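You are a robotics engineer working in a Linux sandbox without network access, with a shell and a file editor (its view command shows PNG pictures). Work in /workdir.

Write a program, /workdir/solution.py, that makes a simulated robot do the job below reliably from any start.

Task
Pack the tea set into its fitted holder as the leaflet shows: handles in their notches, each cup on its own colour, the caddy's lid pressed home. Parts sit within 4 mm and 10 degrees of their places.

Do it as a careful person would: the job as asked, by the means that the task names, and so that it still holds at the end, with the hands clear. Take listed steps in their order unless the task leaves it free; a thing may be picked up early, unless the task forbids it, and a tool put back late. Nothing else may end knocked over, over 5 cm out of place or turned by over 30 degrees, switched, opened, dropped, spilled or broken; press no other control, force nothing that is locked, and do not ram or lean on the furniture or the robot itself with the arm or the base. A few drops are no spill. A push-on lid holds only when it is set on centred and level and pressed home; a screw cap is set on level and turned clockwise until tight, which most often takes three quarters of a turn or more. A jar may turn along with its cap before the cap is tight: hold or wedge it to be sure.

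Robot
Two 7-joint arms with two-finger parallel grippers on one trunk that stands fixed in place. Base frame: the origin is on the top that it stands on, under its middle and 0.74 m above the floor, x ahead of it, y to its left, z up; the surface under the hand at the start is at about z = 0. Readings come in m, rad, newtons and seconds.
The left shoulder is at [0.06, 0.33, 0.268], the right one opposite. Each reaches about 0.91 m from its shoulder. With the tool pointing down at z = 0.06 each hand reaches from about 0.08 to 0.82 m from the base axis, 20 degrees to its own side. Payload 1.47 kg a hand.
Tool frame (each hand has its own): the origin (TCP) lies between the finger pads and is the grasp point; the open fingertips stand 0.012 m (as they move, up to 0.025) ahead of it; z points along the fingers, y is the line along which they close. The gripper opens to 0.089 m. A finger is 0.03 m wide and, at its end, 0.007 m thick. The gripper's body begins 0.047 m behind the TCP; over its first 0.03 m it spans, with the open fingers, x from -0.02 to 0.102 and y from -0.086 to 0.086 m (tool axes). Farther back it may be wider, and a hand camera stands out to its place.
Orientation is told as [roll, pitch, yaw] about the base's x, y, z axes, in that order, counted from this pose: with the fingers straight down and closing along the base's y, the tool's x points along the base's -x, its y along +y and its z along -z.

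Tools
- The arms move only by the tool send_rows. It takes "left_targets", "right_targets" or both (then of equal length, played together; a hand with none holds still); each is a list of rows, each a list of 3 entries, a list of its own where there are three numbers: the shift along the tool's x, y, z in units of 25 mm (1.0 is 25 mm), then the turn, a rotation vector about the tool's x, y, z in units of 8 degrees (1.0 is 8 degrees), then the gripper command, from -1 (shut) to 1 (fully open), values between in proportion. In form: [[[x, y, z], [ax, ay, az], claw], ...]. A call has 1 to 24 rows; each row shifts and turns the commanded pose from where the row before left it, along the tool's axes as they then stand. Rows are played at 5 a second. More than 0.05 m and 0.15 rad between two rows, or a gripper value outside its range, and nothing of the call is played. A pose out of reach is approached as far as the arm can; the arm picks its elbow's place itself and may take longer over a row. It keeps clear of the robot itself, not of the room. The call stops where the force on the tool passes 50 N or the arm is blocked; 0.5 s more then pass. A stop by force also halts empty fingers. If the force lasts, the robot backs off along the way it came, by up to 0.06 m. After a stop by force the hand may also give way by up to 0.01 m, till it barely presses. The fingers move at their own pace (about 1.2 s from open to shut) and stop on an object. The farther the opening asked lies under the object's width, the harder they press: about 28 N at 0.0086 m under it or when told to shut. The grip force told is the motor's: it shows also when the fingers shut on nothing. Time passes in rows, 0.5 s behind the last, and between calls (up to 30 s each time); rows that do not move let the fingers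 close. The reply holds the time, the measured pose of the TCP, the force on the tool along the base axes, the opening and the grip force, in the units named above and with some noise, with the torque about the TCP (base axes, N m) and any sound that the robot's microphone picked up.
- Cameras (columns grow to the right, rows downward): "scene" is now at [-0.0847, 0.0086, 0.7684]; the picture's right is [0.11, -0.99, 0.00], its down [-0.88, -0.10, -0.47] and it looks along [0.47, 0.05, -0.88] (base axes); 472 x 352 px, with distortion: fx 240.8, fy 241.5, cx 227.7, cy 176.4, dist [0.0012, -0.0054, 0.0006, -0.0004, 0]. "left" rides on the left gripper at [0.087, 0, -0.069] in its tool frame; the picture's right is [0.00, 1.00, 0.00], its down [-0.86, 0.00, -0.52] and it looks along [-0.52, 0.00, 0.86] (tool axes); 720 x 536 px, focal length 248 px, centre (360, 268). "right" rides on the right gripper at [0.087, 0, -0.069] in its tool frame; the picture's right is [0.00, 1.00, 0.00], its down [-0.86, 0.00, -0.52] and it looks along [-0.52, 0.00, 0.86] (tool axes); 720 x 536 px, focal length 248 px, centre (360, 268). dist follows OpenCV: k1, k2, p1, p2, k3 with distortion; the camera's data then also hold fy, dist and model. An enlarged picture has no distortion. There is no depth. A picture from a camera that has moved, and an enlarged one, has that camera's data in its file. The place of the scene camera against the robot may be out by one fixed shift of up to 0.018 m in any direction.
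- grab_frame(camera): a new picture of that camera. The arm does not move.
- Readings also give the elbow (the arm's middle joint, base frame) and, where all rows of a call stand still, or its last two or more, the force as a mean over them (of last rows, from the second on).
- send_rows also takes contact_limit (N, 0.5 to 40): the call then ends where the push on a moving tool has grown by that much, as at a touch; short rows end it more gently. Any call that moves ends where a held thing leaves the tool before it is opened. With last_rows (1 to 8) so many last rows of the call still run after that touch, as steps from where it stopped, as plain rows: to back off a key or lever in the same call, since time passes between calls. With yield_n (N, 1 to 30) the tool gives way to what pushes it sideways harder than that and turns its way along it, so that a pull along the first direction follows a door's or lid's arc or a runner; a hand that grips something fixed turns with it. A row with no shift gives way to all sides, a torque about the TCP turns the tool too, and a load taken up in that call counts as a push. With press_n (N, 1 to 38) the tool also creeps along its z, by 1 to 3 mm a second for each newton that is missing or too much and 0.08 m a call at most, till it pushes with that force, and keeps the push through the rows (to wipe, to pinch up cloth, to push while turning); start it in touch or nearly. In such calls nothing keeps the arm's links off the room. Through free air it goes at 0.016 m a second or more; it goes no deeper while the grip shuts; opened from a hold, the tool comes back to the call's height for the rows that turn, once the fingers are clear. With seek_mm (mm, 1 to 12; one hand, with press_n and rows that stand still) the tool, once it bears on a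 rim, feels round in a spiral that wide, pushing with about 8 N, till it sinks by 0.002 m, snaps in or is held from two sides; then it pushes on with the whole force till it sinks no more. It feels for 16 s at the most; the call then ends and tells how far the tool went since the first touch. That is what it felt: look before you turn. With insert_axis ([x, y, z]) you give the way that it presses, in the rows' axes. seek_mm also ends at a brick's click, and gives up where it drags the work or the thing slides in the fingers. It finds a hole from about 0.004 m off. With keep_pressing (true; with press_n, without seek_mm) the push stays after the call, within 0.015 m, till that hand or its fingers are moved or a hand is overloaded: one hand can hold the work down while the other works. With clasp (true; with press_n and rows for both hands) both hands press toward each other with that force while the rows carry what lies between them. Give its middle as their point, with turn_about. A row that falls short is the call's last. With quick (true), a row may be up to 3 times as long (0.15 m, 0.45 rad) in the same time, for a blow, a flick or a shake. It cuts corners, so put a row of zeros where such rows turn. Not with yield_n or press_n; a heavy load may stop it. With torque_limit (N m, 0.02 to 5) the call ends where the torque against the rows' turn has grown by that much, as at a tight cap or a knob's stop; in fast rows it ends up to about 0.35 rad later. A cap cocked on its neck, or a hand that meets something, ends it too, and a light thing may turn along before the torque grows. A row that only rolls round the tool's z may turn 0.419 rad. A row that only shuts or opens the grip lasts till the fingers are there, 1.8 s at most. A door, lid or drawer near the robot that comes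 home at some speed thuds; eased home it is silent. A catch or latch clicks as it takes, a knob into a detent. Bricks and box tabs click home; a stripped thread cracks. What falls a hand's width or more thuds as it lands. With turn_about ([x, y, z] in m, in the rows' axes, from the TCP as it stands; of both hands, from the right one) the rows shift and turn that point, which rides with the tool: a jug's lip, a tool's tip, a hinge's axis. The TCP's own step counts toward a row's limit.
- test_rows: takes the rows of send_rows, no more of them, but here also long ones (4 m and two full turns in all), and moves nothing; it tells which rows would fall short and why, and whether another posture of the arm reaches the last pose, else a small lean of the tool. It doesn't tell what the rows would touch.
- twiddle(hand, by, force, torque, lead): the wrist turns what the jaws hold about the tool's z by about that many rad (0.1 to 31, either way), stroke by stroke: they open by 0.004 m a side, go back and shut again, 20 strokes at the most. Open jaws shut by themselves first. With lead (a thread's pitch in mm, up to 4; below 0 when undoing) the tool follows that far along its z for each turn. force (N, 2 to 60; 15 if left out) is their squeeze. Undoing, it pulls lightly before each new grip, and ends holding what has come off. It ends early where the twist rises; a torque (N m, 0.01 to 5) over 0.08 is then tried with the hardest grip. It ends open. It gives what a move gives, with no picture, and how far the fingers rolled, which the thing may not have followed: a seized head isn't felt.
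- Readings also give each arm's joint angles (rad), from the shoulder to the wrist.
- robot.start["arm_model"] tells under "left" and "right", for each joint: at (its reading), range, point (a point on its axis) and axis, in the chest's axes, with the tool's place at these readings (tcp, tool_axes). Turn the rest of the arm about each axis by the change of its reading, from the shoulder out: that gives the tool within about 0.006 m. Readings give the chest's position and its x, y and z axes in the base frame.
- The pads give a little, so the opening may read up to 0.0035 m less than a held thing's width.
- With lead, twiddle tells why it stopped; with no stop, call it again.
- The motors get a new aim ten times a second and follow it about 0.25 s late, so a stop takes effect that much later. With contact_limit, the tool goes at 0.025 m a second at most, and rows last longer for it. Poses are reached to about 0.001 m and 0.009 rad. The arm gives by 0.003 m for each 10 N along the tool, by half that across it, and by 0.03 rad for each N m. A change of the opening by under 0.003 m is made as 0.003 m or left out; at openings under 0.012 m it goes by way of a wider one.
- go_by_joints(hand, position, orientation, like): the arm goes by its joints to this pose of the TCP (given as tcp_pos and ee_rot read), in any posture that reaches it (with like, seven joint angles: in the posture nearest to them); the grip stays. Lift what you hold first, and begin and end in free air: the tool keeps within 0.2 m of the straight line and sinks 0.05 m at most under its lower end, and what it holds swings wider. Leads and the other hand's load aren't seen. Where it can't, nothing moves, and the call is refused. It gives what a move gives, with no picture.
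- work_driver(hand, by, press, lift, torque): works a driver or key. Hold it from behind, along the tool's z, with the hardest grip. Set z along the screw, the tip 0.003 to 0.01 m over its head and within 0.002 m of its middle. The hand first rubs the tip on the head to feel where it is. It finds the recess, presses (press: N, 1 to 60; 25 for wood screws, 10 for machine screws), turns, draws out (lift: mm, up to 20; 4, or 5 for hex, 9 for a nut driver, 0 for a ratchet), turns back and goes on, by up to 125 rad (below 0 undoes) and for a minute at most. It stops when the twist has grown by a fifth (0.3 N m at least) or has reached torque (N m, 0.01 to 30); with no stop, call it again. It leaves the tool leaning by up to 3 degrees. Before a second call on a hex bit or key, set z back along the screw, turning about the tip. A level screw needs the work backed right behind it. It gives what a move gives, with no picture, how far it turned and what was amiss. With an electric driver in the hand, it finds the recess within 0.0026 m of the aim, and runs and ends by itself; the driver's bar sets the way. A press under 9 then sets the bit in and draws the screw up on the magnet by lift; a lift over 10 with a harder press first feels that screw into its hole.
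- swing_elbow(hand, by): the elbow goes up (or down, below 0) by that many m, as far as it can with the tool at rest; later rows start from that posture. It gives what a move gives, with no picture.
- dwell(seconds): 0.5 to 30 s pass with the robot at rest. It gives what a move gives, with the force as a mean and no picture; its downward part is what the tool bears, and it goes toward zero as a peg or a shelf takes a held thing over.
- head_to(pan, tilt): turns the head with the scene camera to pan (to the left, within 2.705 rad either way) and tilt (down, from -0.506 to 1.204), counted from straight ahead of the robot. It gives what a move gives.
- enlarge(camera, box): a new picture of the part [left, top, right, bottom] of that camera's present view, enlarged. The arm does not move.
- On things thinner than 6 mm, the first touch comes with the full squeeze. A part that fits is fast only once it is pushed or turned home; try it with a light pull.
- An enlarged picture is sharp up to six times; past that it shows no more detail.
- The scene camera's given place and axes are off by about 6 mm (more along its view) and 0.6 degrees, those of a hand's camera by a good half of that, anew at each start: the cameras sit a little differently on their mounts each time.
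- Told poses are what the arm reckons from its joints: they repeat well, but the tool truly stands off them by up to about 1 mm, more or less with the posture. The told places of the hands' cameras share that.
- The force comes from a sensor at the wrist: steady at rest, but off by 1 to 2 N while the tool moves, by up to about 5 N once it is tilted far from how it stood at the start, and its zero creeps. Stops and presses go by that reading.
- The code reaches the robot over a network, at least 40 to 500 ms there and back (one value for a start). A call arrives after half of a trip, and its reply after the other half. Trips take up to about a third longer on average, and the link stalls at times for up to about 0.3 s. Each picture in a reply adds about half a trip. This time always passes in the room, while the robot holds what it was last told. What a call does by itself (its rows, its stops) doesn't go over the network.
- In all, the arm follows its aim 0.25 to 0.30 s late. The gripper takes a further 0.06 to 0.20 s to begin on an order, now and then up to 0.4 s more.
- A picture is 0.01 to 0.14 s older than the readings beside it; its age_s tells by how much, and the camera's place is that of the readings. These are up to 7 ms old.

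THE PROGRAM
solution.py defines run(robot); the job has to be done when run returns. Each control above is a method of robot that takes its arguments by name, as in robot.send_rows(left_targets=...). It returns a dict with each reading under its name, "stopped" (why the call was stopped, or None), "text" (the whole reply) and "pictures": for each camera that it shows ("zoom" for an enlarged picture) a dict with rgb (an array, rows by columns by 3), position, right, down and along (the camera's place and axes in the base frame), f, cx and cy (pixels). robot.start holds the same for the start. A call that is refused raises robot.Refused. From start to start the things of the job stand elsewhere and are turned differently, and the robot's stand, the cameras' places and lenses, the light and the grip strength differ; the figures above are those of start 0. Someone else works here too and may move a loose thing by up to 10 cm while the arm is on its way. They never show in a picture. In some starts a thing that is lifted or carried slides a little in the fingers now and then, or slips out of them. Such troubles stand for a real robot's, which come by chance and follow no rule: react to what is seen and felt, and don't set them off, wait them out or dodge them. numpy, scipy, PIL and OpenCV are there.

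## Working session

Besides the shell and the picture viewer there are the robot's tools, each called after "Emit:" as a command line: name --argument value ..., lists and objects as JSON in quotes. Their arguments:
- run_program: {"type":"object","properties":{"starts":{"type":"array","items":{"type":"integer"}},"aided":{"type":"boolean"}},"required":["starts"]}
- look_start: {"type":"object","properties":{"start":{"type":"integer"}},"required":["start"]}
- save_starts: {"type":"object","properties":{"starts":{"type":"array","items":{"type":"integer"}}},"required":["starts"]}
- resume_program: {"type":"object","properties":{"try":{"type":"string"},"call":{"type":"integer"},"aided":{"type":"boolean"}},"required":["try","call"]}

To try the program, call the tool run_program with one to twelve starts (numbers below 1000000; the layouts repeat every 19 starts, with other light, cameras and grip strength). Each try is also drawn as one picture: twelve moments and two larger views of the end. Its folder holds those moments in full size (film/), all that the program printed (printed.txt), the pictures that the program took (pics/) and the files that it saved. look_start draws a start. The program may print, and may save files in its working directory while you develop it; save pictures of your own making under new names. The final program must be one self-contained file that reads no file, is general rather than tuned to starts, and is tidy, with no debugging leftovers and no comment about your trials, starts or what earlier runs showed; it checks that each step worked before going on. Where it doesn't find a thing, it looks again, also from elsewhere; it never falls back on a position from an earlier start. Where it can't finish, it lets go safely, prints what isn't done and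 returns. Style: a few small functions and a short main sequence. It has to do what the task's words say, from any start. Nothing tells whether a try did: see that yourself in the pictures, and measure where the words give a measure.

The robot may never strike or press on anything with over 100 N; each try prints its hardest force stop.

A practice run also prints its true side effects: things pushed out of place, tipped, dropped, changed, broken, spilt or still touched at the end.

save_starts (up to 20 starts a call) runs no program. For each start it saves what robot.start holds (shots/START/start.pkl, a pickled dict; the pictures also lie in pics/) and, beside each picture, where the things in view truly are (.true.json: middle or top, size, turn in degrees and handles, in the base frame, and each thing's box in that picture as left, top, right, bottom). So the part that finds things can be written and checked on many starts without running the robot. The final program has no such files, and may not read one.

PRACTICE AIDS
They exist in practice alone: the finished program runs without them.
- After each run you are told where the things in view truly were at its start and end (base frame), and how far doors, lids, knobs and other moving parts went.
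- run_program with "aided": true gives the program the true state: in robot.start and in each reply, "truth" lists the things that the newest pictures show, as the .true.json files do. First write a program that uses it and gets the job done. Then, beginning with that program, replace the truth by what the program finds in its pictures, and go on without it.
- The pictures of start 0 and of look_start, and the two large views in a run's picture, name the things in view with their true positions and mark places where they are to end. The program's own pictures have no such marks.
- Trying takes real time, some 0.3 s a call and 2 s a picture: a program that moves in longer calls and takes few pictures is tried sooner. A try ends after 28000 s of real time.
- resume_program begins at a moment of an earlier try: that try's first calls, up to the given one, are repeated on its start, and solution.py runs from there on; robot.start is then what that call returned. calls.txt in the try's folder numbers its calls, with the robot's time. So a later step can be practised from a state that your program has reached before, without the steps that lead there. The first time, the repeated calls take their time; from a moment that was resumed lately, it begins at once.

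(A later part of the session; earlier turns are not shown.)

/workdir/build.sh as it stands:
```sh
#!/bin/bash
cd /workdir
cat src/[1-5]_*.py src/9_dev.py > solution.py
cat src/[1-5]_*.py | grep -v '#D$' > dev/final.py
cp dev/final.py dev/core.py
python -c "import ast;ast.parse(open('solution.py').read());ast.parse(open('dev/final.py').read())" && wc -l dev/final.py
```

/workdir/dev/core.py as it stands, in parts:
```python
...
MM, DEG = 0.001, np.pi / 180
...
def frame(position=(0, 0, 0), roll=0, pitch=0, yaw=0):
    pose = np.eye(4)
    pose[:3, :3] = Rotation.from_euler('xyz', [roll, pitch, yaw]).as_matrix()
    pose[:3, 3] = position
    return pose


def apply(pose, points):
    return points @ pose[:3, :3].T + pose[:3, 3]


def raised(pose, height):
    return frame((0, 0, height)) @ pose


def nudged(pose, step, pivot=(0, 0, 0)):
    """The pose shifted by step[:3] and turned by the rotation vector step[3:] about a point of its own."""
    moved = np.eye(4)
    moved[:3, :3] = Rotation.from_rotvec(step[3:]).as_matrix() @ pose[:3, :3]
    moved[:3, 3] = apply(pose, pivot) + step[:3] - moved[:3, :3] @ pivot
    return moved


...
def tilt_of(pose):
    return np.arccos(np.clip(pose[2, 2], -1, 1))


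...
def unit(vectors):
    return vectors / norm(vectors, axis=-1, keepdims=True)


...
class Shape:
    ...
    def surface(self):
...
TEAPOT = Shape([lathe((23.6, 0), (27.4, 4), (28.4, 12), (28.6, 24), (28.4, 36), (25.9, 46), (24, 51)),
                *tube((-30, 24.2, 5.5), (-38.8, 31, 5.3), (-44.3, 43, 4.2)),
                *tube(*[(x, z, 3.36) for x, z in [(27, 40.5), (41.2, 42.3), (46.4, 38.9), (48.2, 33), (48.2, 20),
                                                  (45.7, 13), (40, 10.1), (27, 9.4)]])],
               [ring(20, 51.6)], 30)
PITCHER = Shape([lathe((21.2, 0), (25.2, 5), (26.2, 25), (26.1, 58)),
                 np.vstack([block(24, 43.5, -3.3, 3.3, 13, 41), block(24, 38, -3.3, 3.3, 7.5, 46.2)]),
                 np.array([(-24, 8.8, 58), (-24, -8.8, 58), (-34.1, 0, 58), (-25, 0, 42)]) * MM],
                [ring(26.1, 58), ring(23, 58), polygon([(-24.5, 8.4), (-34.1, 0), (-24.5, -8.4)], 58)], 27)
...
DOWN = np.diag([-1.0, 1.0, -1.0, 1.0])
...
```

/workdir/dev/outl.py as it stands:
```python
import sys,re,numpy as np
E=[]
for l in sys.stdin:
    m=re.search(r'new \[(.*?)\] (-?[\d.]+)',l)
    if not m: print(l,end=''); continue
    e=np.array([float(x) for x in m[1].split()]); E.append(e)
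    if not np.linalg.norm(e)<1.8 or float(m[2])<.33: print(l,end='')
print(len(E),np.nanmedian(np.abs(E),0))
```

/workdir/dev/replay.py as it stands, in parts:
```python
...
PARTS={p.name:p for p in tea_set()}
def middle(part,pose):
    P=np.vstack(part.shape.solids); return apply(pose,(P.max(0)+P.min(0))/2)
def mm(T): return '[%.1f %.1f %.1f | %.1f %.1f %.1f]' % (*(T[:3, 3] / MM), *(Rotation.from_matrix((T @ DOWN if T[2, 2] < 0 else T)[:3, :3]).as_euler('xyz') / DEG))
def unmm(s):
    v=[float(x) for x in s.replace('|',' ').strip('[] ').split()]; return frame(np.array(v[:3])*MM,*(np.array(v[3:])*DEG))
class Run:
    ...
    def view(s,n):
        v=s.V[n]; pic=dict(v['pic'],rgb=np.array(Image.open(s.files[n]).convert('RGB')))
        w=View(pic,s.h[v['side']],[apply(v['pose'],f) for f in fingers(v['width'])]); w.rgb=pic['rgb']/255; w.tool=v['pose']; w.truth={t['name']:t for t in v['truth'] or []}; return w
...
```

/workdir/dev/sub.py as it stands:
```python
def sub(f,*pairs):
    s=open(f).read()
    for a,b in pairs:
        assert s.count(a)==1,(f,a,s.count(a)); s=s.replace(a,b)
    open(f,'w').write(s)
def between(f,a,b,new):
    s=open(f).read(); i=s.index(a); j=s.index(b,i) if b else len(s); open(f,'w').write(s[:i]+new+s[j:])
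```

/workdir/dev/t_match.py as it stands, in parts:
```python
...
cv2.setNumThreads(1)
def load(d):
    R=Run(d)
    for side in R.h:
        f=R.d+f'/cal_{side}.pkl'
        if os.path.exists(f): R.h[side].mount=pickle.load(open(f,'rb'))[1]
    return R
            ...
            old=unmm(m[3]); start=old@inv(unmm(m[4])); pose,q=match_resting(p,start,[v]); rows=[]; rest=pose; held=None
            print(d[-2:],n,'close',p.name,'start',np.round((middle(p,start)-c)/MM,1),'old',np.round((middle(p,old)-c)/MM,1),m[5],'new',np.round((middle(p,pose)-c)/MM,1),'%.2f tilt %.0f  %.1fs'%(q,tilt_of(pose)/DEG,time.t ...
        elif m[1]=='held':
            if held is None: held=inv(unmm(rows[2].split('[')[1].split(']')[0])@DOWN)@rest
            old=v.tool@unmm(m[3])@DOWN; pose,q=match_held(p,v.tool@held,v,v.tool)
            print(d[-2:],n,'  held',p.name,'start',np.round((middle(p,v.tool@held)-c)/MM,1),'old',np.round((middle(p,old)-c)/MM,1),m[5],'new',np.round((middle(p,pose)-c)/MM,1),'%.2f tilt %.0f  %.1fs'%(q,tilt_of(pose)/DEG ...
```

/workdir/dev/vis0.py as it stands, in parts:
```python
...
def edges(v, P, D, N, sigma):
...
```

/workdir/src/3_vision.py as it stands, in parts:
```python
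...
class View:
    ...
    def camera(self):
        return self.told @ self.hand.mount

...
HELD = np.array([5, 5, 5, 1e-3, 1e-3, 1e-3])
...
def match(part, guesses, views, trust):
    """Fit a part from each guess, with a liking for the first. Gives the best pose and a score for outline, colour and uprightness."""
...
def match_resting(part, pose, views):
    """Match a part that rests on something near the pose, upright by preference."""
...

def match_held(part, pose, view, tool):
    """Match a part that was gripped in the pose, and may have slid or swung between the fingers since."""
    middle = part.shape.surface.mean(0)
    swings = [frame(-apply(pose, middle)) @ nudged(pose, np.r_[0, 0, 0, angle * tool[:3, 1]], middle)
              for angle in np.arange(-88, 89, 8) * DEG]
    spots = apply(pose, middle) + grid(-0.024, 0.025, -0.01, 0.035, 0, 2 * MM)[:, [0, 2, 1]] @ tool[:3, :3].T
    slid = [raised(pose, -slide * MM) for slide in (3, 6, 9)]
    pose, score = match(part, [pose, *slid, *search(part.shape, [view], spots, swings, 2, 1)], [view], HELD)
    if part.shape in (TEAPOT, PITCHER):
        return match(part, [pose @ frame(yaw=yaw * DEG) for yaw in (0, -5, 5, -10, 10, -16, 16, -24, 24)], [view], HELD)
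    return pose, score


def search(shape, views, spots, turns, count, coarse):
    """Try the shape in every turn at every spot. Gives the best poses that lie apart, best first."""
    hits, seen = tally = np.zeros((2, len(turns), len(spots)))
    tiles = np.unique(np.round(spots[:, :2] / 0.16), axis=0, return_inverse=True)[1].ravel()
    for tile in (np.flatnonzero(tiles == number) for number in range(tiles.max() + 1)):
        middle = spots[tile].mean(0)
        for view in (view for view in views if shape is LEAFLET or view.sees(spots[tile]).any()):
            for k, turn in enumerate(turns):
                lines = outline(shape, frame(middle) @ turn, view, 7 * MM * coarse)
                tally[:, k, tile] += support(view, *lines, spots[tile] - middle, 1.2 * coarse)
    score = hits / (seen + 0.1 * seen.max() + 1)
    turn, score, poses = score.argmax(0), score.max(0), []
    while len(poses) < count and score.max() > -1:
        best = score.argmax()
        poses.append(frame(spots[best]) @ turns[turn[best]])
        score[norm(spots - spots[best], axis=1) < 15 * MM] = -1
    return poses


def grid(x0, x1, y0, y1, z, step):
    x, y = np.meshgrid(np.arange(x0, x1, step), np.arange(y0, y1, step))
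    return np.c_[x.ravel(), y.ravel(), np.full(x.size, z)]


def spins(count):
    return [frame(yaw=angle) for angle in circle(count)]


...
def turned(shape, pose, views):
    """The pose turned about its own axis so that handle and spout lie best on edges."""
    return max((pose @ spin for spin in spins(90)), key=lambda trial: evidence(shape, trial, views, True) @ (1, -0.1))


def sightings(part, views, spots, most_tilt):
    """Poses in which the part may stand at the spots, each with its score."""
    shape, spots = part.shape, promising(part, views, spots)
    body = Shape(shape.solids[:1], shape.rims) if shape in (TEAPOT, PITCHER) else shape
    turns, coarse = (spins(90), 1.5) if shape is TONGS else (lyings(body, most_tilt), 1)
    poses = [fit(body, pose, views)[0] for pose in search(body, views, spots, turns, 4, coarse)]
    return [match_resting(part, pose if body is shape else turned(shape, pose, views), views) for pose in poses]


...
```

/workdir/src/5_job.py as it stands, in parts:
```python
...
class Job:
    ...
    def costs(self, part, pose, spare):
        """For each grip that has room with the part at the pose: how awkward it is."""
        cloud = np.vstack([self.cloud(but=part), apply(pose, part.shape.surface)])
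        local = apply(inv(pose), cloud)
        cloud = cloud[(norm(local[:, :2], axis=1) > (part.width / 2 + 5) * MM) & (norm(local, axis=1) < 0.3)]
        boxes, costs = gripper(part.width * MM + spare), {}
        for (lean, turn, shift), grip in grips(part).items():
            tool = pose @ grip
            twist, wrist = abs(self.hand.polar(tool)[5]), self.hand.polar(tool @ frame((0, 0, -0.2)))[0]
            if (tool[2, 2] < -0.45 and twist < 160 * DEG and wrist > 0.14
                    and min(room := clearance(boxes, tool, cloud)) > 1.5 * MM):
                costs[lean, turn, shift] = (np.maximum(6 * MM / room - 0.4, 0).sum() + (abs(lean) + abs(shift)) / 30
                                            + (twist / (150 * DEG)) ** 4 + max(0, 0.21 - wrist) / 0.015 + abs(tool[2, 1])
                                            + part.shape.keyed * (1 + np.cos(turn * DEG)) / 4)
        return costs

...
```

```bash
cd /workdir && python - <<'EOF'
import sys; sys.path.insert(0,'dev')
from sub import *
between('src/3_vision.py','def match_held(','def search(','''def match_held(part, pose, view, tool):
    """Match a part that was gripped in the pose, and may have slid, swung or turned between the fingers since."""
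    middle = part.shape.surface.mean(0)
    swings = [frame(-apply(pose, middle)) @ nudged(pose, np.r_[0, 0, 0, angle * tool[:3, 1]], middle)
              for angle in np.arange(-88, 89, 8) * DEG]
    spots = apply(pose, middle) + grid(-0.024, 0.025, -0.01, 0.035, 0, 2 * MM)[:, [0, 2, 1]] @ tool[:3, :3].T
    slid = [raised(pose, -slide * MM) for slide in (3, 6, 9, 15)]
    pose, _ = match(part, [pose, *slid, *search(part.shape, [view], spots, swings, 2, 1)], [view], HELD)
    pose, sight = turned(part.shape, pose, [view]), unit(apply(pose, middle) - view.camera[:3, 3])
    return match(part, [frame(sight * farther * MM) @ pose for farther in (0, -6, 6)], [view], HELD)


''')
sub('src/3_vision.py',
('''    """The pose turned about its own axis so that handle and spout lie best on edges."""
    return max((pose @ spin for spin in spins(90)), key''','''    """The pose turned about its own axis so that handle and spout, if there are any, lie best on edges."""
    return max((pose @ spin for spin in spins(90 if shape in (TEAPOT, PITCHER) else 1)), key'''),
("match_resting(part, pose if body is shape else turned(shape, pose, views), views)","match_resting(part, turned(shape, pose, views), views)"))
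sub('src/5_job.py',
("part.shape.keyed * (1 + np.cos(turn * DEG)) / 4)","part.shape.keyed * ((1 + np.cos(turn * DEG)) / 4 + (turn % 30 == 0) / 3))"))
sub('dev/t_match.py',("'%.2f tilt %.0f  %.1fs'%(q,tilt_of(pose)/DEG,time.time()-t0))\n        elif","'%.2f tilt %.0f  %.1fs'%(q,tilt_of(pose)/DEG,time.time()-t0))\n        elif"),)
s=open('dev/t_match.py').read()
s=s.replace("            old=v.tool@unmm(m[3])@DOWN; pose,q=match_held(p,v.tool@held,v,v.tool)\n","            old=v.tool@unmm(m[3])@DOWN; pose,q=match_held(p,v.tool@held,v,v.tool)\n            if p.shape.keyed and t:\n                dy=(np.arctan2(pose[1,0],pose[0,0])/DEG-t['yaw']+90)%180-90\n                if abs(dy)>2: print(d[-2:],n,p.name,'YAW off %.1f'%dy)\n")
s=s.replace("def load(d):","def middle(part,pose):\n    P=np.vstack(part.shape.solids); return apply(pose,(P.max(0)+P.min(0))/2)\ndef load(d):")
open('dev/t_match.py','w').write(s)
EOF
./build.sh; (python dev/t_match.py 019_start48 019_start50 020_start54 020_start56 020_start57 > /tmp/m1.txt & python dev/t_match.py 019_start49 019_start52 020_start55 020_start58 > /tmp/m2.txt; wait); cat /tmp/m1.txt /tmp/m2.txt | python dev/outl.py
```

```text
1057 dev/final.py
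48 53 close teapot start [70.2 26.1 -0.2] old [69.8 25.1  0.3] 0.02 new [69.9 25.3  0.2] 0.02 tilt 3  0.3s
48 234 close caddy start [-25.4  50.8   2.2] old [-25.2  50.6   2.7] 0.57 new [-23.7  50.9   2.7] 0.04 tilt 84  0.1s
48 239   held caddy start [-23.4  51.4   3.2] old [-1.3  0.9 -0.5] 0.26 new [-16.9  34.5  -6.6] 0.22 tilt 99  0.2s
48 298 close caddy start [-0.4  0.5 -0.1] old [ 0.  -0.1  0.2] 0.32 new [ 0.1 -0.1  0.3] 0.27 tilt 178  0.1s
57 164   held caddy start [-0.3 -1.8  0.2] old [-0.9 -1.7 -0.5] 0.71 new [-1.  -1.6 -0.6] 0.71 tilt 1  0.2s
57 203   held white cup start [-1.9 -0.2  0.7] old [-1.9  0.3  0.5] 0.64 new [-1.8  0.5  0.5] 0.64 tilt 0  0.2s
57 271   held yellow cup start [-0.4 -1.5 -0.1] old [-0.8 -1.9 -0.1] 0.63 new [-0.8 -1.9 -0.1] 0.63 tilt 0  0.2s
57 292   held tongs start [-0.4 -2.5 -0.6] old [-0.9 -2.2 -0.7] 0.70 new [-1.  -2.1 -0.7] 0.71 tilt 0  0.4s
49 246   held sieve start [-0.8  1.5  1.1] old [ 2.5 -4.9  2.2] 0.64 new [ 2.3 -4.8  2.1] 0.55 tilt 1  0.3s
49 248   held sieve start [-0.4  1.5  1.1] old [-0.2  1.4  2. ] 0.62 new [-0.2  1.4  2. ] 0.62 tilt 1  0.3s
49 250   held sieve start [-0.4  1.4  1.3] old [ 3.2 -4.7  2.4] 0.64 new [-0.5  1.2  2.2] 0.62 tilt 0  0.3s
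49 252   held sieve start [-1.1  1.4  1.2] old [-1.   1.3  2. ] 0.62 new [-1.   1.3  2.1] 0.62 tilt 0  0.3s
49 312   held caddy lid start [2.3 0.3 0.4] old [ 2.2 -0.2  0.3] 0.28 new [ 2.2 -0.3  0.3] 0.28 tilt 2  0.2s
49 314   held caddy lid start [1.3 1.4 0.5] old [1.6 1.  0.5] 0.54 new [1.6 0.8 0.4] 0.55 tilt 1  0.2s
55 110 pitcher YAW off 2.6
55 110   held pitcher start [-5.3 -4.9 14.7] old [ 1.2  5.3 -4.6] 0.42 new [ 1.2  5.3 -4.7] 0.42 tilt 0  0.4s
55 385   held tongs start [0.  2.4 0.3] old [ 0.4  2.9 -2.4] 0.66 new [ 0.5  3.  -2.1] 0.67 tilt 2  0.4s
55 387   held tongs start [-0.6  2.8  0.8] old [-0.1  2.8  0.3] 0.65 new [-0.1  2.6  0.2] 0.65 tilt 1  0.4s
55 389   held tongs start [-0.6  2.1  0.3] old [-0.1  2.   0.2] 0.61 new [0.  2.  0.1] 0.62 tilt 2  0.4s
55 394   held tongs start [-0.4  2.3  0.7] old [ 0.   2.6 -2. ] 0.66 new [ 0.1  2.8 -1.7] 0.67 tilt 2  0.4s
55 396   held tongs start [-0.2  2.1  0.2] old [ 0.3  2.2 -0.1] 0.63 new [ 0.4  1.9 -0.1] 0.64 tilt 1  0.4s
55 398   held tongs start [-0.7  3.   0.4] old [-0.2  2.9  0.3] 0.61 new [-0.1  2.9  0.3] 0.61 tilt 2  0.4s
58 255   held green cup start [-0.9 -1.9  2.4] old [-0.9 -1.5 -1.1] 0.51 new [-0.8 -1.2 -1.1] 0.54 tilt 1  0.2s
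390 [0.4 0.4 0.3]
```

```bash
cd /workdir; ls; wc -l src/* dev/final.py solution.py; cat build.sh
```

```text
H
L
build.sh
dev
pics
runs
shots
solution.py
src
src_old
start0
view
    69 src/1_geometry.py
   132 src/2_shapes.py
   307 src/3_vision.py
   161 src/4_hand.py
   406 src/5_job.py
    26 src/9_dev.py
  1057 dev/final.py
  1101 solution.py
  3259 total
#!/bin/bash
cd /workdir
cat src/[1-5]_*.py src/9_dev.py > solution.py
cat src/[1-5]_*.py | grep -v '#D$' > dev/final.py
cp dev/final.py dev/core.py
python -c "import ast;ast.parse(open('solution.py').read());ast.parse(open('dev/final.py').read())" && wc -l dev/final.py
```

```bash
cd /workdir; cat src/1_geometry.py src/2_shapes.py
```

```text
"""Pack the tea set into its fitted holder.

The hand cameras find the things by matching their outlines to the edges in the pictures. Each part is then
gripped where fingers and arm have room, measured again in the hand and lowered into its seat, in the leaflet's
order. Lengths are in metres, except in the tables of shapes, which are in millimetres.
"""
from contextlib import suppress
from copy import copy
from dataclasses import dataclass
from functools import cached_property
from itertools import cycle

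import cv2
import numpy as np
from numpy.linalg import inv, norm
from scipy.ndimage import maximum_filter1d
from scipy.optimize import linear_sum_assignment
from scipy.spatial import ConvexHull
from scipy.spatial.transform import Rotation

MM, DEG = 0.001, np.pi / 180
TABLE_TOP, BOARD_TOP, HOLDER_TOP = 0, 6 * MM, 34 * MM


# ---------------------------------------------------------------- poses

def frame(position=(0, 0, 0), roll=0, pitch=0, yaw=0):
    pose = np.eye(4)
    pose[:3, :3] = Rotation.from_euler('xyz', [roll, pitch, yaw]).as_matrix()
    pose[:3, 3] = position
    return pose


def apply(pose, points):
    return points @ pose[:3, :3].T + pose[:3, 3]


def raised(pose, height):
    return frame((0, 0, height)) @ pose


def nudged(pose, step, pivot=(0, 0, 0)):
    """The pose shifted by step[:3] and turned by the rotation vector step[3:] about a point of its own."""
    moved = np.eye(4)
    moved[:3, :3] = Rotation.from_rotvec(step[3:]).as_matrix() @ pose[:3, :3]
    moved[:3, 3] = apply(pose, pivot) + step[:3] - moved[:3, :3] @ pivot
    return moved


def turn_of(pose):
    return Rotation.from_matrix(pose[:3, :3]).as_rotvec()


def tilt_of(pose):
    return np.arccos(np.clip(pose[2, 2], -1, 1))


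def apart(a, b):
    return norm(a[:3, 3] - b[:3, 3])


def unit(vectors):
    return vectors / norm(vectors, axis=-1, keepdims=True)


def circle(count):
    return np.arange(count) * 2 * np.pi / count


# ---------------------------------------------------------------- shapes

def ring(radius, z, x=0, y=0, count=48):
    return np.c_[x + radius * np.cos(circle(count)), y + radius * np.sin(circle(count)), np.full(count, z)] * MM


def lathe(*profile):
    return np.vstack([ring(radius, z) for radius, z in profile])


def polygon(corners, z):
    return np.array([(x, y, z) for x, y in corners]) * MM


def rectangle(x0, x1, y0, y1, z):
    return polygon([(x0, y0), (x1, y0), (x1, y1), (x0, y1)], z)


def block(x0, x1, y0, y1, z0, z1):
    return np.vstack([rectangle(x0, x1, y0, y1, z0), rectangle(x0, x1, y0, y1, z1)])


def tube(*knots):
    ball = np.vstack([ring(np.cos(b), np.sin(b), count=12) for b in np.linspace(-1.3, 1.3, 7)])
    balls = [ball * radius + np.array([x, 0, z]) * MM for x, z, radius in knots]
    return [np.vstack(pair) for pair in zip(balls, balls[1:])]


@dataclass(eq=False)
class Shape:
    """Convex solids and rims, with the origin in the middle of the foot and any handle toward +x."""
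    solids: list
    rims: list
    round_to: float = np.inf    # the radius within which it looks the same however it is turned

    @property
    def keyed(self):
        return self.round_to < np.inf

    def beyond_round(self, pose, points):
        return norm(apply(inv(pose), points)[:, :2], axis=1) > self.round_to * MM

    def lowest(self, pose):
        return apply(pose, np.vstack(self.solids))[:, 2].min()

    @cached_property
    def faces(self):
        return [np.unique(ConvexHull(solid).equations.round(6), axis=0) for solid in self.solids]

    @cached_property
    def surface(self):
        points = []
        for solid in self.solids:
            for a, b, c in solid[ConvexHull(solid).simplices]:
                count = int(max(norm(b - a), norm(c - b), norm(a - c)) / (4 * MM)) + 1
                u, v = np.array(np.triu_indices(count + 1))[..., None] / count
                points.append(u * a + (v - u) * b + (1 - v) * c)
        points = np.vstack(points)
        return points[np.unique(np.round(points / (3 * MM)), axis=0, return_index=True)[1]]


POT_WELL, PITCHER_WELL, CADDY_WELL = (47.9, 81.4), (47.9, -22), (47.9, -103)
CUP_WELLS = [(-26, y) for y in (96, 32, -32, -96)]
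HOLDER = Shape([block(-95, 95, -140, 140, -28, 0)],
               [rectangle(-95, 95, -140, 140, 0), rectangle(-83, -64, -66.9, 66.9, 0), ring(29.7, 0, *POT_WELL),
                ring(27.9, 0, *PITCHER_WELL), ring(22.8, 0, *CADDY_WELL), *(ring(20.5, 0, *well) for well in CUP_WELLS)], 0)
LEAFLET = Shape([apply(frame(pitch=-62 * DEG), block(0, 298, -210, 210, 0, 2))], [], 0)
TEAPOT = Shape([lathe((23.6, 0), (27.4, 4), (28.4, 12), (28.6, 24), (28.4, 36), (25.9, 46), (24, 51)),
                *tube((-30, 24.2, 5.5), (-38.8, 31, 5.3), (-44.3, 43, 4.2)),
                *tube(*[(x, z, 3.36) for x, z in [(27, 40.5), (41.2, 42.3), (46.4, 38.9), (48.2, 33), (48.2, 20),
                                                  (45.7, 13), (40, 10.1), (27, 9.4)]])],
               [ring(20, 51.6)], 30)
PITCHER = Shape([lathe((21.2, 0), (25.2, 5), (26.2, 25), (26.1, 58)),
                 np.vstack([block(24, 43.5, -3.3, 3.3, 13, 41), block(24, 38, -3.3, 3.3, 7.5, 46.2)]),
                 np.array([(-24, 8.8, 58), (-24, -8.8, 58), (-34.1, 0, 58), (-25, 0, 42)]) * MM],
                [ring(26.1, 58), ring(23, 58), polygon([(-24.5, 8.4), (-34.1, 0), (-24.5, -8.4)], 58)], 27)
INFUSER = Shape([lathe((24.1, 31.6), (24.1, 34.9)), lathe((16.4, 0), (18.3, 31))], [ring(24.1, 34.9), ring(16.7, 34.5)])
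SIEVE = Shape([lathe((27.7, 13.7), (27.7, 16.7)), lathe((18, 0), (20, 13))], [ring(27.7, 16.7), ring(19.2, 16.4)])
POT_LID = Shape([lathe((23, 7.2), (23, 9.3)), lathe((6.8, 14), (7.8, 24.9), (5.1, 28)), lathe((14, 0), (15, 7.2))],
                [ring(23, 9.3), ring(7.8, 24.9), ring(5.1, 28)])
CADDY = Shape([lathe((20.7, 0), (20.7, 56))], [ring(20.7, 56), ring(19.9, 56)])
CADDY_LID = Shape([lathe((23.8, 0), (23.7, 14), (23.1, 15.2))], [ring(23.7, 14), ring(23.1, 15.2)])
CUP = Shape([lathe((14.1, 0), (17.6, 3.8), (20.5, 35.8))], [ring(20.5, 35.8), ring(17.7, 35.8)])
TONG_ARMS = [[(-65, 0), (-65, 3.8 * s), (65, 7.9 * s), (65, 6.1 * s), (-40.6, 0)] for s in (1, -1)]
TONGS = Shape([np.vstack([polygon(arm, 0), polygon(arm, 14.4)]) for arm in TONG_ARMS],
              [polygon(arm, 14.4) for arm in TONG_ARMS], 0)

# Tints: the logarithms of red, green and blue, less their mean and less the board's tint.
CLAY = ((0.25, -0.12, -0.13), (0.1, -0.12, 0.02))
RED_AND_TEA = ((0.66, -0.33, -0.33), (0.45, -0.31, -0.14), (-0.19, 0.04, 0.14))
STEEL, WHITE = ((-0.2, -0.04, 0.24),), ((-0.19, -0.02, 0.21),)
GOLD, BAMBOO = ((0.23, 0.19, -0.42),), ((0.05, 0.04, -0.09),)
CUP_TINTS = {'white': WHITE, 'green': ((-0.36, 0.13, 0.23),), 'blue': ((-0.42, -0.1, 0.52), (-0.8, -0.09, 0.89)),
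             'yellow': ((0.21, 0.16, -0.38), (0.5, 0.38, -0.88))}


@dataclass(eq=False)
class Part:
    name: str
    shape: Shape
    tints: tuple
    width: float            # between the finger pads
    height: float           # of the grip over the foot
    depth: float            # of the fingertips past the grip
    sunk: float             # of the foot under the top of what it sits in
    gap: float = 0          # over the seat at release, where the fingertips would meet the seat's rim
    well: tuple = (0, 0)    # the seat's place on the holder
    base: 'Part' = None     # the part that it sits in, if not the holder
    pose: np.ndarray = None
    packed: bool = False
    attempts: int = 0
    leans: tuple = ()       # of the grips that were tried on it

    @property
    def toppled(self):
        return tilt_of(self.pose) > 30 * DEG


def tea_set():
    """The parts, in the leaflet's order."""
    teapot = Part('teapot', TEAPOT, CLAY, 57, 30, 10, 14, well=POT_WELL)
    pitcher = Part('pitcher', PITCHER, WHITE, 52.4, 42, 14, 14, well=PITCHER_WELL)
    infuser = Part('infuser', INFUSER, STEEL, 48.2, 33.2, 4.5, 31.6, gap=3, base=teapot)
    sieve = Part('sieve', SIEVE, STEEL, 55.4, 15.2, 4.5, 13.7, gap=2, base=pitcher)
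    pot_lid = Part('teapot lid', POT_LID, CLAY, 15.8, 24.5, 7, 7, base=infuser)
    caddy = Part('caddy', CADDY, RED_AND_TEA, 41.4, 44, 14, 14, well=CADDY_WELL)
    caddy_lid = Part('caddy lid', CADDY_LID, GOLD, 47.4, 11.5, 5, 9.5, base=caddy)
    cups = [Part(colour + ' cup', CUP, tints, 40.6, 34, 12, 14) for colour, tints in CUP_TINTS.items()]
    tongs = Part('tongs', TONGS, BAMBOO, 12.6, 12.5, 4.5, 5.5, well=(-73.5, 0))
    return [teapot, pitcher, infuser, sieve, pot_lid, caddy, caddy_lid, *cups, tongs]
```

```bash
cd /workdir; cat src/3_vision.py
```

```text
# ---------------------------------------------------------------- seeing

def camera_pose(picture):
    pose = frame(picture['position'])
    pose[:3, :3] = Rotation.from_matrix(np.c_[picture['right'], picture['down'], picture['along']]).as_matrix()
    return pose


class View:
    """A hand camera's picture. Blinds are solids that hide what lies behind them."""

    def __init__(self, picture, hand, blinds=()):
        self.hand = hand
        self.told = camera_pose(picture)
        focal = picture['f']
        self.lens = np.array([[focal, 0, picture['cx'] - 0.5, 0], [0, focal, picture['cy'] - 0.5, 0], [0, 0, 1, 0]])
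        rgb = np.asarray(picture['rgb'], np.float32) / 255
        logs = np.log(cv2.GaussianBlur(rgb, (0, 0), 1.5) + 0.02)
        self.image, self.tint = cv2.GaussianBlur(np.sqrt(rgb), (0, 0), 0.8), logs - logs.mean(2, keepdims=True)
        self.clear = np.pad(np.ones(np.array(rgb.shape[:2]) - 8, np.float32), 4)
        self.floor, self.grains, self.likenesses = -1, {}, {}
        self.hide(blinds)

    @property
    def camera(self):
        return self.told @ self.hand.mount

    def hide(self, blinds):
        for solid in blinds:
            if apply(inv(self.camera), solid)[:, 2].min() > 0.005:
                hull = cv2.convexHull(self.pixels(solid)).astype(np.int32)
                cv2.fillConvexPoly(self.clear, hull, 0)
                cv2.polylines(self.clear, [hull], True, 0, 5)

    def without(self, blinds=(), floor=-1):
        """The same view with more hidden: what lies behind the blinds or lower than the floor."""
        view = copy(self)
        view.clear, view.floor, view.grains = self.clear.copy(), floor, {}
        view.hide(blinds)
        return view

    def pixels(self, points):
        flat = np.asarray(points, np.float32).reshape(-1, 1, 3)
        return cv2.perspectiveTransform(flat, self.lens @ inv(self.camera)).reshape(*points.shape[:-1], 2)

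    def sample(self, layer, points):
        """The layer's values at a two-dimensional array of points; zero outside the picture."""
        return cv2.remap(layer, self.pixels(points), None, cv2.INTER_LINEAR)

    def sees(self, points):
        return (self.sample(self.clear, points[None])[0] > 0.99) & (points[:, 2] > self.floor)

    def grain(self, blur):
        """For each pixel: how clearly an edge runs there, as cosine and sine of twice its angle, and if it is seen."""
        if blur not in self.grains:
            dx, dy = (cv2.Sobel(self.image, cv2.CV_32F, *order) / 4 for order in ((1, 0), (0, 1)))
            xx, yy, xy = (dx * dx).sum(2), (dy * dy).sum(2), (dx * dy).sum(2)
            grain = cv2.GaussianBlur(np.dstack([yy - xx, -2 * xy]) / (xx + yy + 0.04 ** 2)[..., None], (0, 0), blur)
            self.grains[blur] = np.dstack([grain, np.ones_like(xx)]) * self.clear[..., None]
        return self.grains[blur]

    def likeness(self, tints):
        """For each pixel, from 0 to 1: how much it looks like one of the tints."""
        if tints not in self.likenesses:
            near = [norm(self.tint - self.hand.board_tint - tint, axis=2) / (0.07 + 0.17 * norm(tint)) for tint in tints]
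            self.likenesses = {tints: np.float32(1 / (1 + np.min(near, axis=0) ** 4))}
        return self.likenesses[tints]


def gather(views, layer_of, points):
    """The values of each view's layer at those of the points that it sees."""
    return np.concatenate([view.sample(layer_of(view), points[None])[0][view.sees(points)] for view in views])


def along(loop, step):
    """Evenly spaced points on a closed line, and its direction at them."""
    sides = np.roll(loop, -1, 0) - loop
    ends = np.r_[0, np.cumsum(norm(sides, axis=1))]
    places = np.arange(step / 2, ends[-1], step)
    side = np.searchsorted(ends, places) - 1
    directions = sides[side] / np.diff(ends)[side, None]
    return loop[side] + directions * (places - ends[side])[:, None], directions


def outline(shape, pose, view, step=2 * MM):
    """Points and directions of the edges that the shape shows in the view: its rims and its silhouettes."""
    loops = [solid[cv2.convexHull(view.pixels(apply(pose, solid)), returnPoints=False)[:, 0]] for solid in shape.solids]
    points, directions = (np.vstack(column) for column in zip(*(along(loop, step) for loop in shape.rims + loops)))
    eye, shown = apply(inv(pose), view.camera[:3, 3]), np.ones(len(points), bool)
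    for loop, faces in zip(loops, shape.faces):
        front = faces[faces[:, :3] @ eye + faces[:, 3] > 0]
        sides = np.cross(loop - eye, np.roll(loop, -1, 0) - eye)
        shown &= (points @ front[:, :3].T + front[:, 3] > -0.6 * MM).any(1) | ((points - eye) @ sides.T < 0).any(1)
    return apply(pose, points[shown]), directions[shown] @ pose[:3, :3].T


def support(view, points, directions, shifts, blur=1.2):
    """For each shift of an outline: how well its points lie on edges that run its way, and how many are seen."""
    run = view.pixels(points + MM * directions) - view.pixels(points)
    angle = 2 * np.arctan2(run[:, 1], run[:, 0])
    shifted = np.tile(np.float32(shifts), len(points)) + np.float32(points).ravel()
    grain = view.sample(view.grain(blur), shifted.reshape(len(shifts), -1, 3))
    return grain[..., 0] @ np.cos(angle) + grain[..., 1] @ np.sin(angle), grain[..., 2].sum(1)


def evidence(shape, pose, views, keys_only=False):
    """The support for the outline, or for its handle and spout alone, and the number of points seen."""
    total = np.zeros(2)
    for view in views:
        points, directions = outline(shape, pose, view)
        seen = view.sees(points) & (shape.beyond_round(pose, points) if keys_only else True)
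        if seen.any():
            total += np.ravel(support(view, points[seen], directions[seen], np.zeros((1, 3))))
    return total


def edge_offsets(shape, pose, view, reach):
    """The outline's visible points, their normals, how far along these an edge lies, and how sure that is."""
    points, directions = outline(shape, pose, view)
    seen = view.sees(points)
    points, directions = points[seen], directions[seen]
    normals = unit(np.cross(points - view.camera[:3, 3], directions))
    if not seen.any():
        return points, normals, np.zeros(0), np.zeros(0)
    step = apart(pose, view.camera) / view.lens[0, 0] / 2
    reach = max(reach, 2 * step)
    count = int(3 * reach / step) + 3
    places = np.arange(-count, count + 1) * step
    across = points[:, None] + places[:, None] * normals[:, None]
    profile = sum(view.sample(view.image, across + shift * MM * directions[:, None]) for shift in (-0.6, 0, 0.6)) / 3
    slope = norm(profile[:, 2:] - profile[:, :-2], axis=2)
    before, here, after = slope[:, :-2], slope[:, 1:-1], slope[:, 2:]
    peak = (here > after) & (here >= before)
    offsets = places[2:-2] + peak * step * (after - before) / np.maximum(4 * here - 2 * after - 2 * before, 1e-9)
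    weights = peak * here ** 2 / (here ** 2 + 0.025 ** 2) * np.exp(-0.5 * (offsets / reach) ** 2)
    total = weights.sum(1)
    return points, normals, (weights * offsets).sum(1) / (total + 1e-9), total / (total + 0.15)


def least_step(rows, trust, gone):
    """The step that best meets the rows of slopes, offsets and weights, where trust holds back what has gone so far."""
    slopes, offsets, weights = map(np.concatenate, zip(*rows))
    return np.linalg.solve(slopes.T @ (slopes * weights[:, None]) + np.diag(trust), slopes.T @ (weights * offsets) - trust * gone)


# How much a fit trusts the pose that it starts from: in x, y, z, and in the turns about them.
FREE = np.array([0.1, 0.1, 0.1, 1e-4, 1e-4, 1e-4])
STANDING = np.array([0.1, 0.1, 100, 1e-4, 1e-4, 1e-4])
HELD = np.array([5, 5, 5, 1e-3, 1e-3, 1e-3])
UPRIGHT = np.array([0.1, 0.1, 0.1, 1e9, 1e9, 1e-4])
LEVEL = np.array([0.1, 0.1, 1e9, 1e9, 1e9, 1e-4])
MOUNT = np.array([0.3, 0.3, 0.3, 0.1, 0.1, 0.1])
REACHES = np.array([4, 4, 3, 2.5, 2, 1.5, 1.5, 1, 1, 0.7, 0.5, 0.4, 0.4]) * MM
WIDELY, NEARBY, CLOSELY = REACHES, REACHES[3:], REACHES[7:]


def fit(shape, pose, views, trust=FREE, reaches=NEARBY):
    """Draw the pose onto the edges in the views. Gives the pose and the share of its outline that lies on edges."""
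    gone = np.zeros(6)
    for reach in reaches:
        rows = []
        for view in views:
            points, normals, offsets, weights = edge_offsets(shape, pose, view, reach)
            levers, axis = np.cross(points - pose[:3, 3], normals), pose[:3, 2]
            levers -= np.outer(levers @ axis * ~shape.beyond_round(pose, points), axis)
            rows.append((np.c_[normals, levers], offsets, weights))
        step = least_step(rows, trust, gone)
        pose, gone = nudged(pose, step), gone + step
    hits, seen = evidence(shape, pose, views)
    return pose, hits / (seen + 10)


def by_score(found):
    return found[1]


def tea_on_top(pose, views):
    """The caddy's outline is the same both ways up, so its ends are told apart by colour: the bottom is red."""
    def red_on_top(trial):
        top = apply(trial, ring(10, 56))
        facing = [view for view in views if unit(view.camera[:3, 3] - top[0]) @ trial[:3, 2] > 0.2]
        return gather(facing, lambda view: view.tint - view.hand.board_tint, top).sum(0) @ (1, -1, 0) if facing else 0

    return min(pose, pose @ frame((0, 0, 56 * MM), roll=np.pi), key=red_on_top)


def match(part, guesses, views, trust):
    """Fit a part from each guess, with a liking for the first. Gives the best pose and a score for outline, colour and uprightness."""
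    fits = [fit(part.shape, guess, views, trust, reaches) for guess in guesses for reaches in (NEARBY, CLOSELY)]
    pose, score = fits[np.argmax([score + 0.06 * (k < 2) for k, (_, score) in enumerate(fits)])]
    if part.shape is CADDY:
        pose = tea_on_top(pose, views)
    likeness = gather(views, lambda view: view.likeness(part.tints), apply(pose, part.shape.surface))
    return pose, score * min(1, 0.2 + 1.5 * likeness.sum() / (len(likeness) + 1)) * (1 - tilt_of(pose) / 30)


def settled(shape, pose):
    """The pose set down on the table, the board or the holder, if it is that near one of them."""
    drop = min(np.subtract((TABLE_TOP, BOARD_TOP, HOLDER_TOP), shape.lowest(pose)), key=abs)
    return raised(pose, drop) if abs(drop) < 4 * MM else pose


def match_resting(part, pose, views):
    """Match a part that rests on something near the pose, upright by preference."""
    top = (0, 0, part.height * MM)
    tips = [np.cross(pose[:3, 2], (0, 0, 1))] * int(tilt_of(pose) < 20 * DEG) + [np.zeros(3)]
    pose, _ = match(part, [settled(part.shape, nudged(pose, np.r_[0, 0, 0, tip], top)) for tip in tips], views, STANDING)
    pose = settled(part.shape, pose)
    level = part.shape.lowest(pose)
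    other_level = [raised(pose, TABLE_TOP + BOARD_TOP - 2 * level)] if level < 2 * BOARD_TOP else []
    return match(part, [pose, *other_level], views, STANDING)


def match_held(part, pose, view, tool):
    """Match a part that was gripped in the pose, and may have slid, swung or turned between the fingers since."""
    middle = part.shape.surface.mean(0)
    swings = [frame(-apply(pose, middle)) @ nudged(pose, np.r_[0, 0, 0, angle * tool[:3, 1]], middle)
              for angle in np.arange(-88, 89, 8) * DEG]
    spots = apply(pose, middle) + grid(-0.024, 0.025, -0.01, 0.035, 0, 2 * MM)[:, [0, 2, 1]] @ tool[:3, :3].T
    slid = [raised(pose, -slide * MM) for slide in (3, 6, 9, 15)]
    pose, _ = match(part, [pose, *slid, *search(part.shape, [view], spots, swings, 2, 1)], [view], HELD)
    pose, sight = turned(part.shape, pose, [view]), unit(apply(pose, middle) - view.camera[:3, 3])
    return match(part, [frame(sight * farther * MM) @ pose for farther in (0, -6, 6)], [view], HELD)


def search(shape, views, spots, turns, count, coarse):
    """Try the shape in every turn at every spot. Gives the best poses that lie apart, best first."""
    hits, seen = tally = np.zeros((2, len(turns), len(spots)))
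    tiles = np.unique(np.round(spots[:, :2] / 0.16), axis=0, return_inverse=True)[1].ravel()
    for tile in (np.flatnonzero(tiles == number) for number in range(tiles.max() + 1)):
        middle = spots[tile].mean(0)
        for view in (view for view in views if shape is LEAFLET or view.sees(spots[tile]).any()):
            for k, turn in enumerate(turns):
                lines = outline(shape, frame(middle) @ turn, view, 7 * MM * coarse)
                tally[:, k, tile] += support(view, *lines, spots[tile] - middle, 1.2 * coarse)
    score = hits / (seen + 0.1 * seen.max() + 1)
    turn, score, poses = score.argmax(0), score.max(0), []
    while len(poses) < count and score.max() > -1:
        best = score.argmax()
        poses.append(frame(spots[best]) @ turns[turn[best]])
        score[norm(spots - spots[best], axis=1) < 15 * MM] = -1
    return poses


def grid(x0, x1, y0, y1, z, step):
    x, y = np.meshgrid(np.arange(x0, x1, step), np.arange(y0, y1, step))
    return np.c_[x.ravel(), y.ravel(), np.full(x.size, z)]


def spins(count):
    return [frame(yaw=angle) for angle in circle(count)]


def lyings(shape, most):
    """Ways in which the shape may lie on the origin, tipped by up to so many degrees."""
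    turns = [spin @ frame(pitch=tilt) @ spin.T for tilt in np.arange(0, most + 1, 12) * DEG
             for spin in spins(int(26 * np.sin(tilt)) + 1)]
    points = [apply(turn, shape.surface) for turn in turns]
    return [frame(-np.r_[p[:, :2].mean(0), p[:, 2].min()]) @ turn for turn, p in zip(turns, points)]


def promising(part, views, spots, count=2500):
    """The spots at which the views show the part's colour, with edges round about."""
    middles = np.array_split(spots + (0, 0, part.shape.surface[:, 2].mean()), len(spots) // 30000 + 1)
    total = np.zeros((len(spots), 2))
    for view in views:
        edges = cv2.GaussianBlur(norm(view.grain(1.2)[..., :2], axis=2), (0, 0), 14)
        layer = np.dstack([edges * cv2.GaussianBlur(view.likeness(part.tints), (0, 0), 5) * view.clear, view.clear])
        total += np.vstack([view.sample(layer, points[None])[0] for points in middles])
    return spots[np.argsort(-total[:, 0] / (total[:, 1] + 0.3))[:count]]


def turned(shape, pose, views):
    """The pose turned about its own axis so that handle and spout, if there are any, lie best on edges."""
    return max((pose @ spin for spin in spins(90 if shape in (TEAPOT, PITCHER) else 1)), key=lambda trial: evidence(shape, trial, views, True) @ (1, -0.1))


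def sightings(part, views, spots, most_tilt):
    """Poses in which the part may stand at the spots, each with its score."""
    shape, spots = part.shape, promising(part, views, spots)
    body = Shape(shape.solids[:1], shape.rims) if shape in (TEAPOT, PITCHER) else shape
    turns, coarse = (spins(90), 1.5) if shape is TONGS else (lyings(body, most_tilt), 1)
    poses = [fit(body, pose, views)[0] for pose in search(body, views, spots, turns, 4, coarse)]
    return [match_resting(part, turned(shape, pose, views), views) for pose in poses]


def find_rigid(shape, views, spots, turns, trust):
    """The best pose of a large thing, and its score."""
    return max((fit(shape, pose, views, trust, WIDELY) for pose in search(shape, views, spots, turns, 3, 2.5)), key=by_score)


def calibrate(hand, holder, views):
    """Fit the holder's pose and the small error of the camera's mount to views of one hand. Gives the holder's pose."""
    error = np.r_[hand.mount[:3, 3], turn_of(hand.mount)]
    for reach in np.repeat(NEARBY, 2):
        rows = []
        for view in views:
            points, normals, offsets, weights = edge_offsets(HOLDER, holder, view, reach)
            axes, eye = view.camera[:3, :3], view.camera[:3, 3]
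            rows.append((np.c_[normals, np.cross(points - holder[:3, 3], normals),
                               -normals @ axes, -np.cross(points - eye, normals) @ axes], offsets, weights))
        step = least_step(rows, np.r_[LEVEL, MOUNT], np.r_[np.zeros(6), error])
        holder, error = nudged(holder, step[:6]), error + step[6:]
        hand.mount = nudged(np.eye(4), error)
    return holder
```

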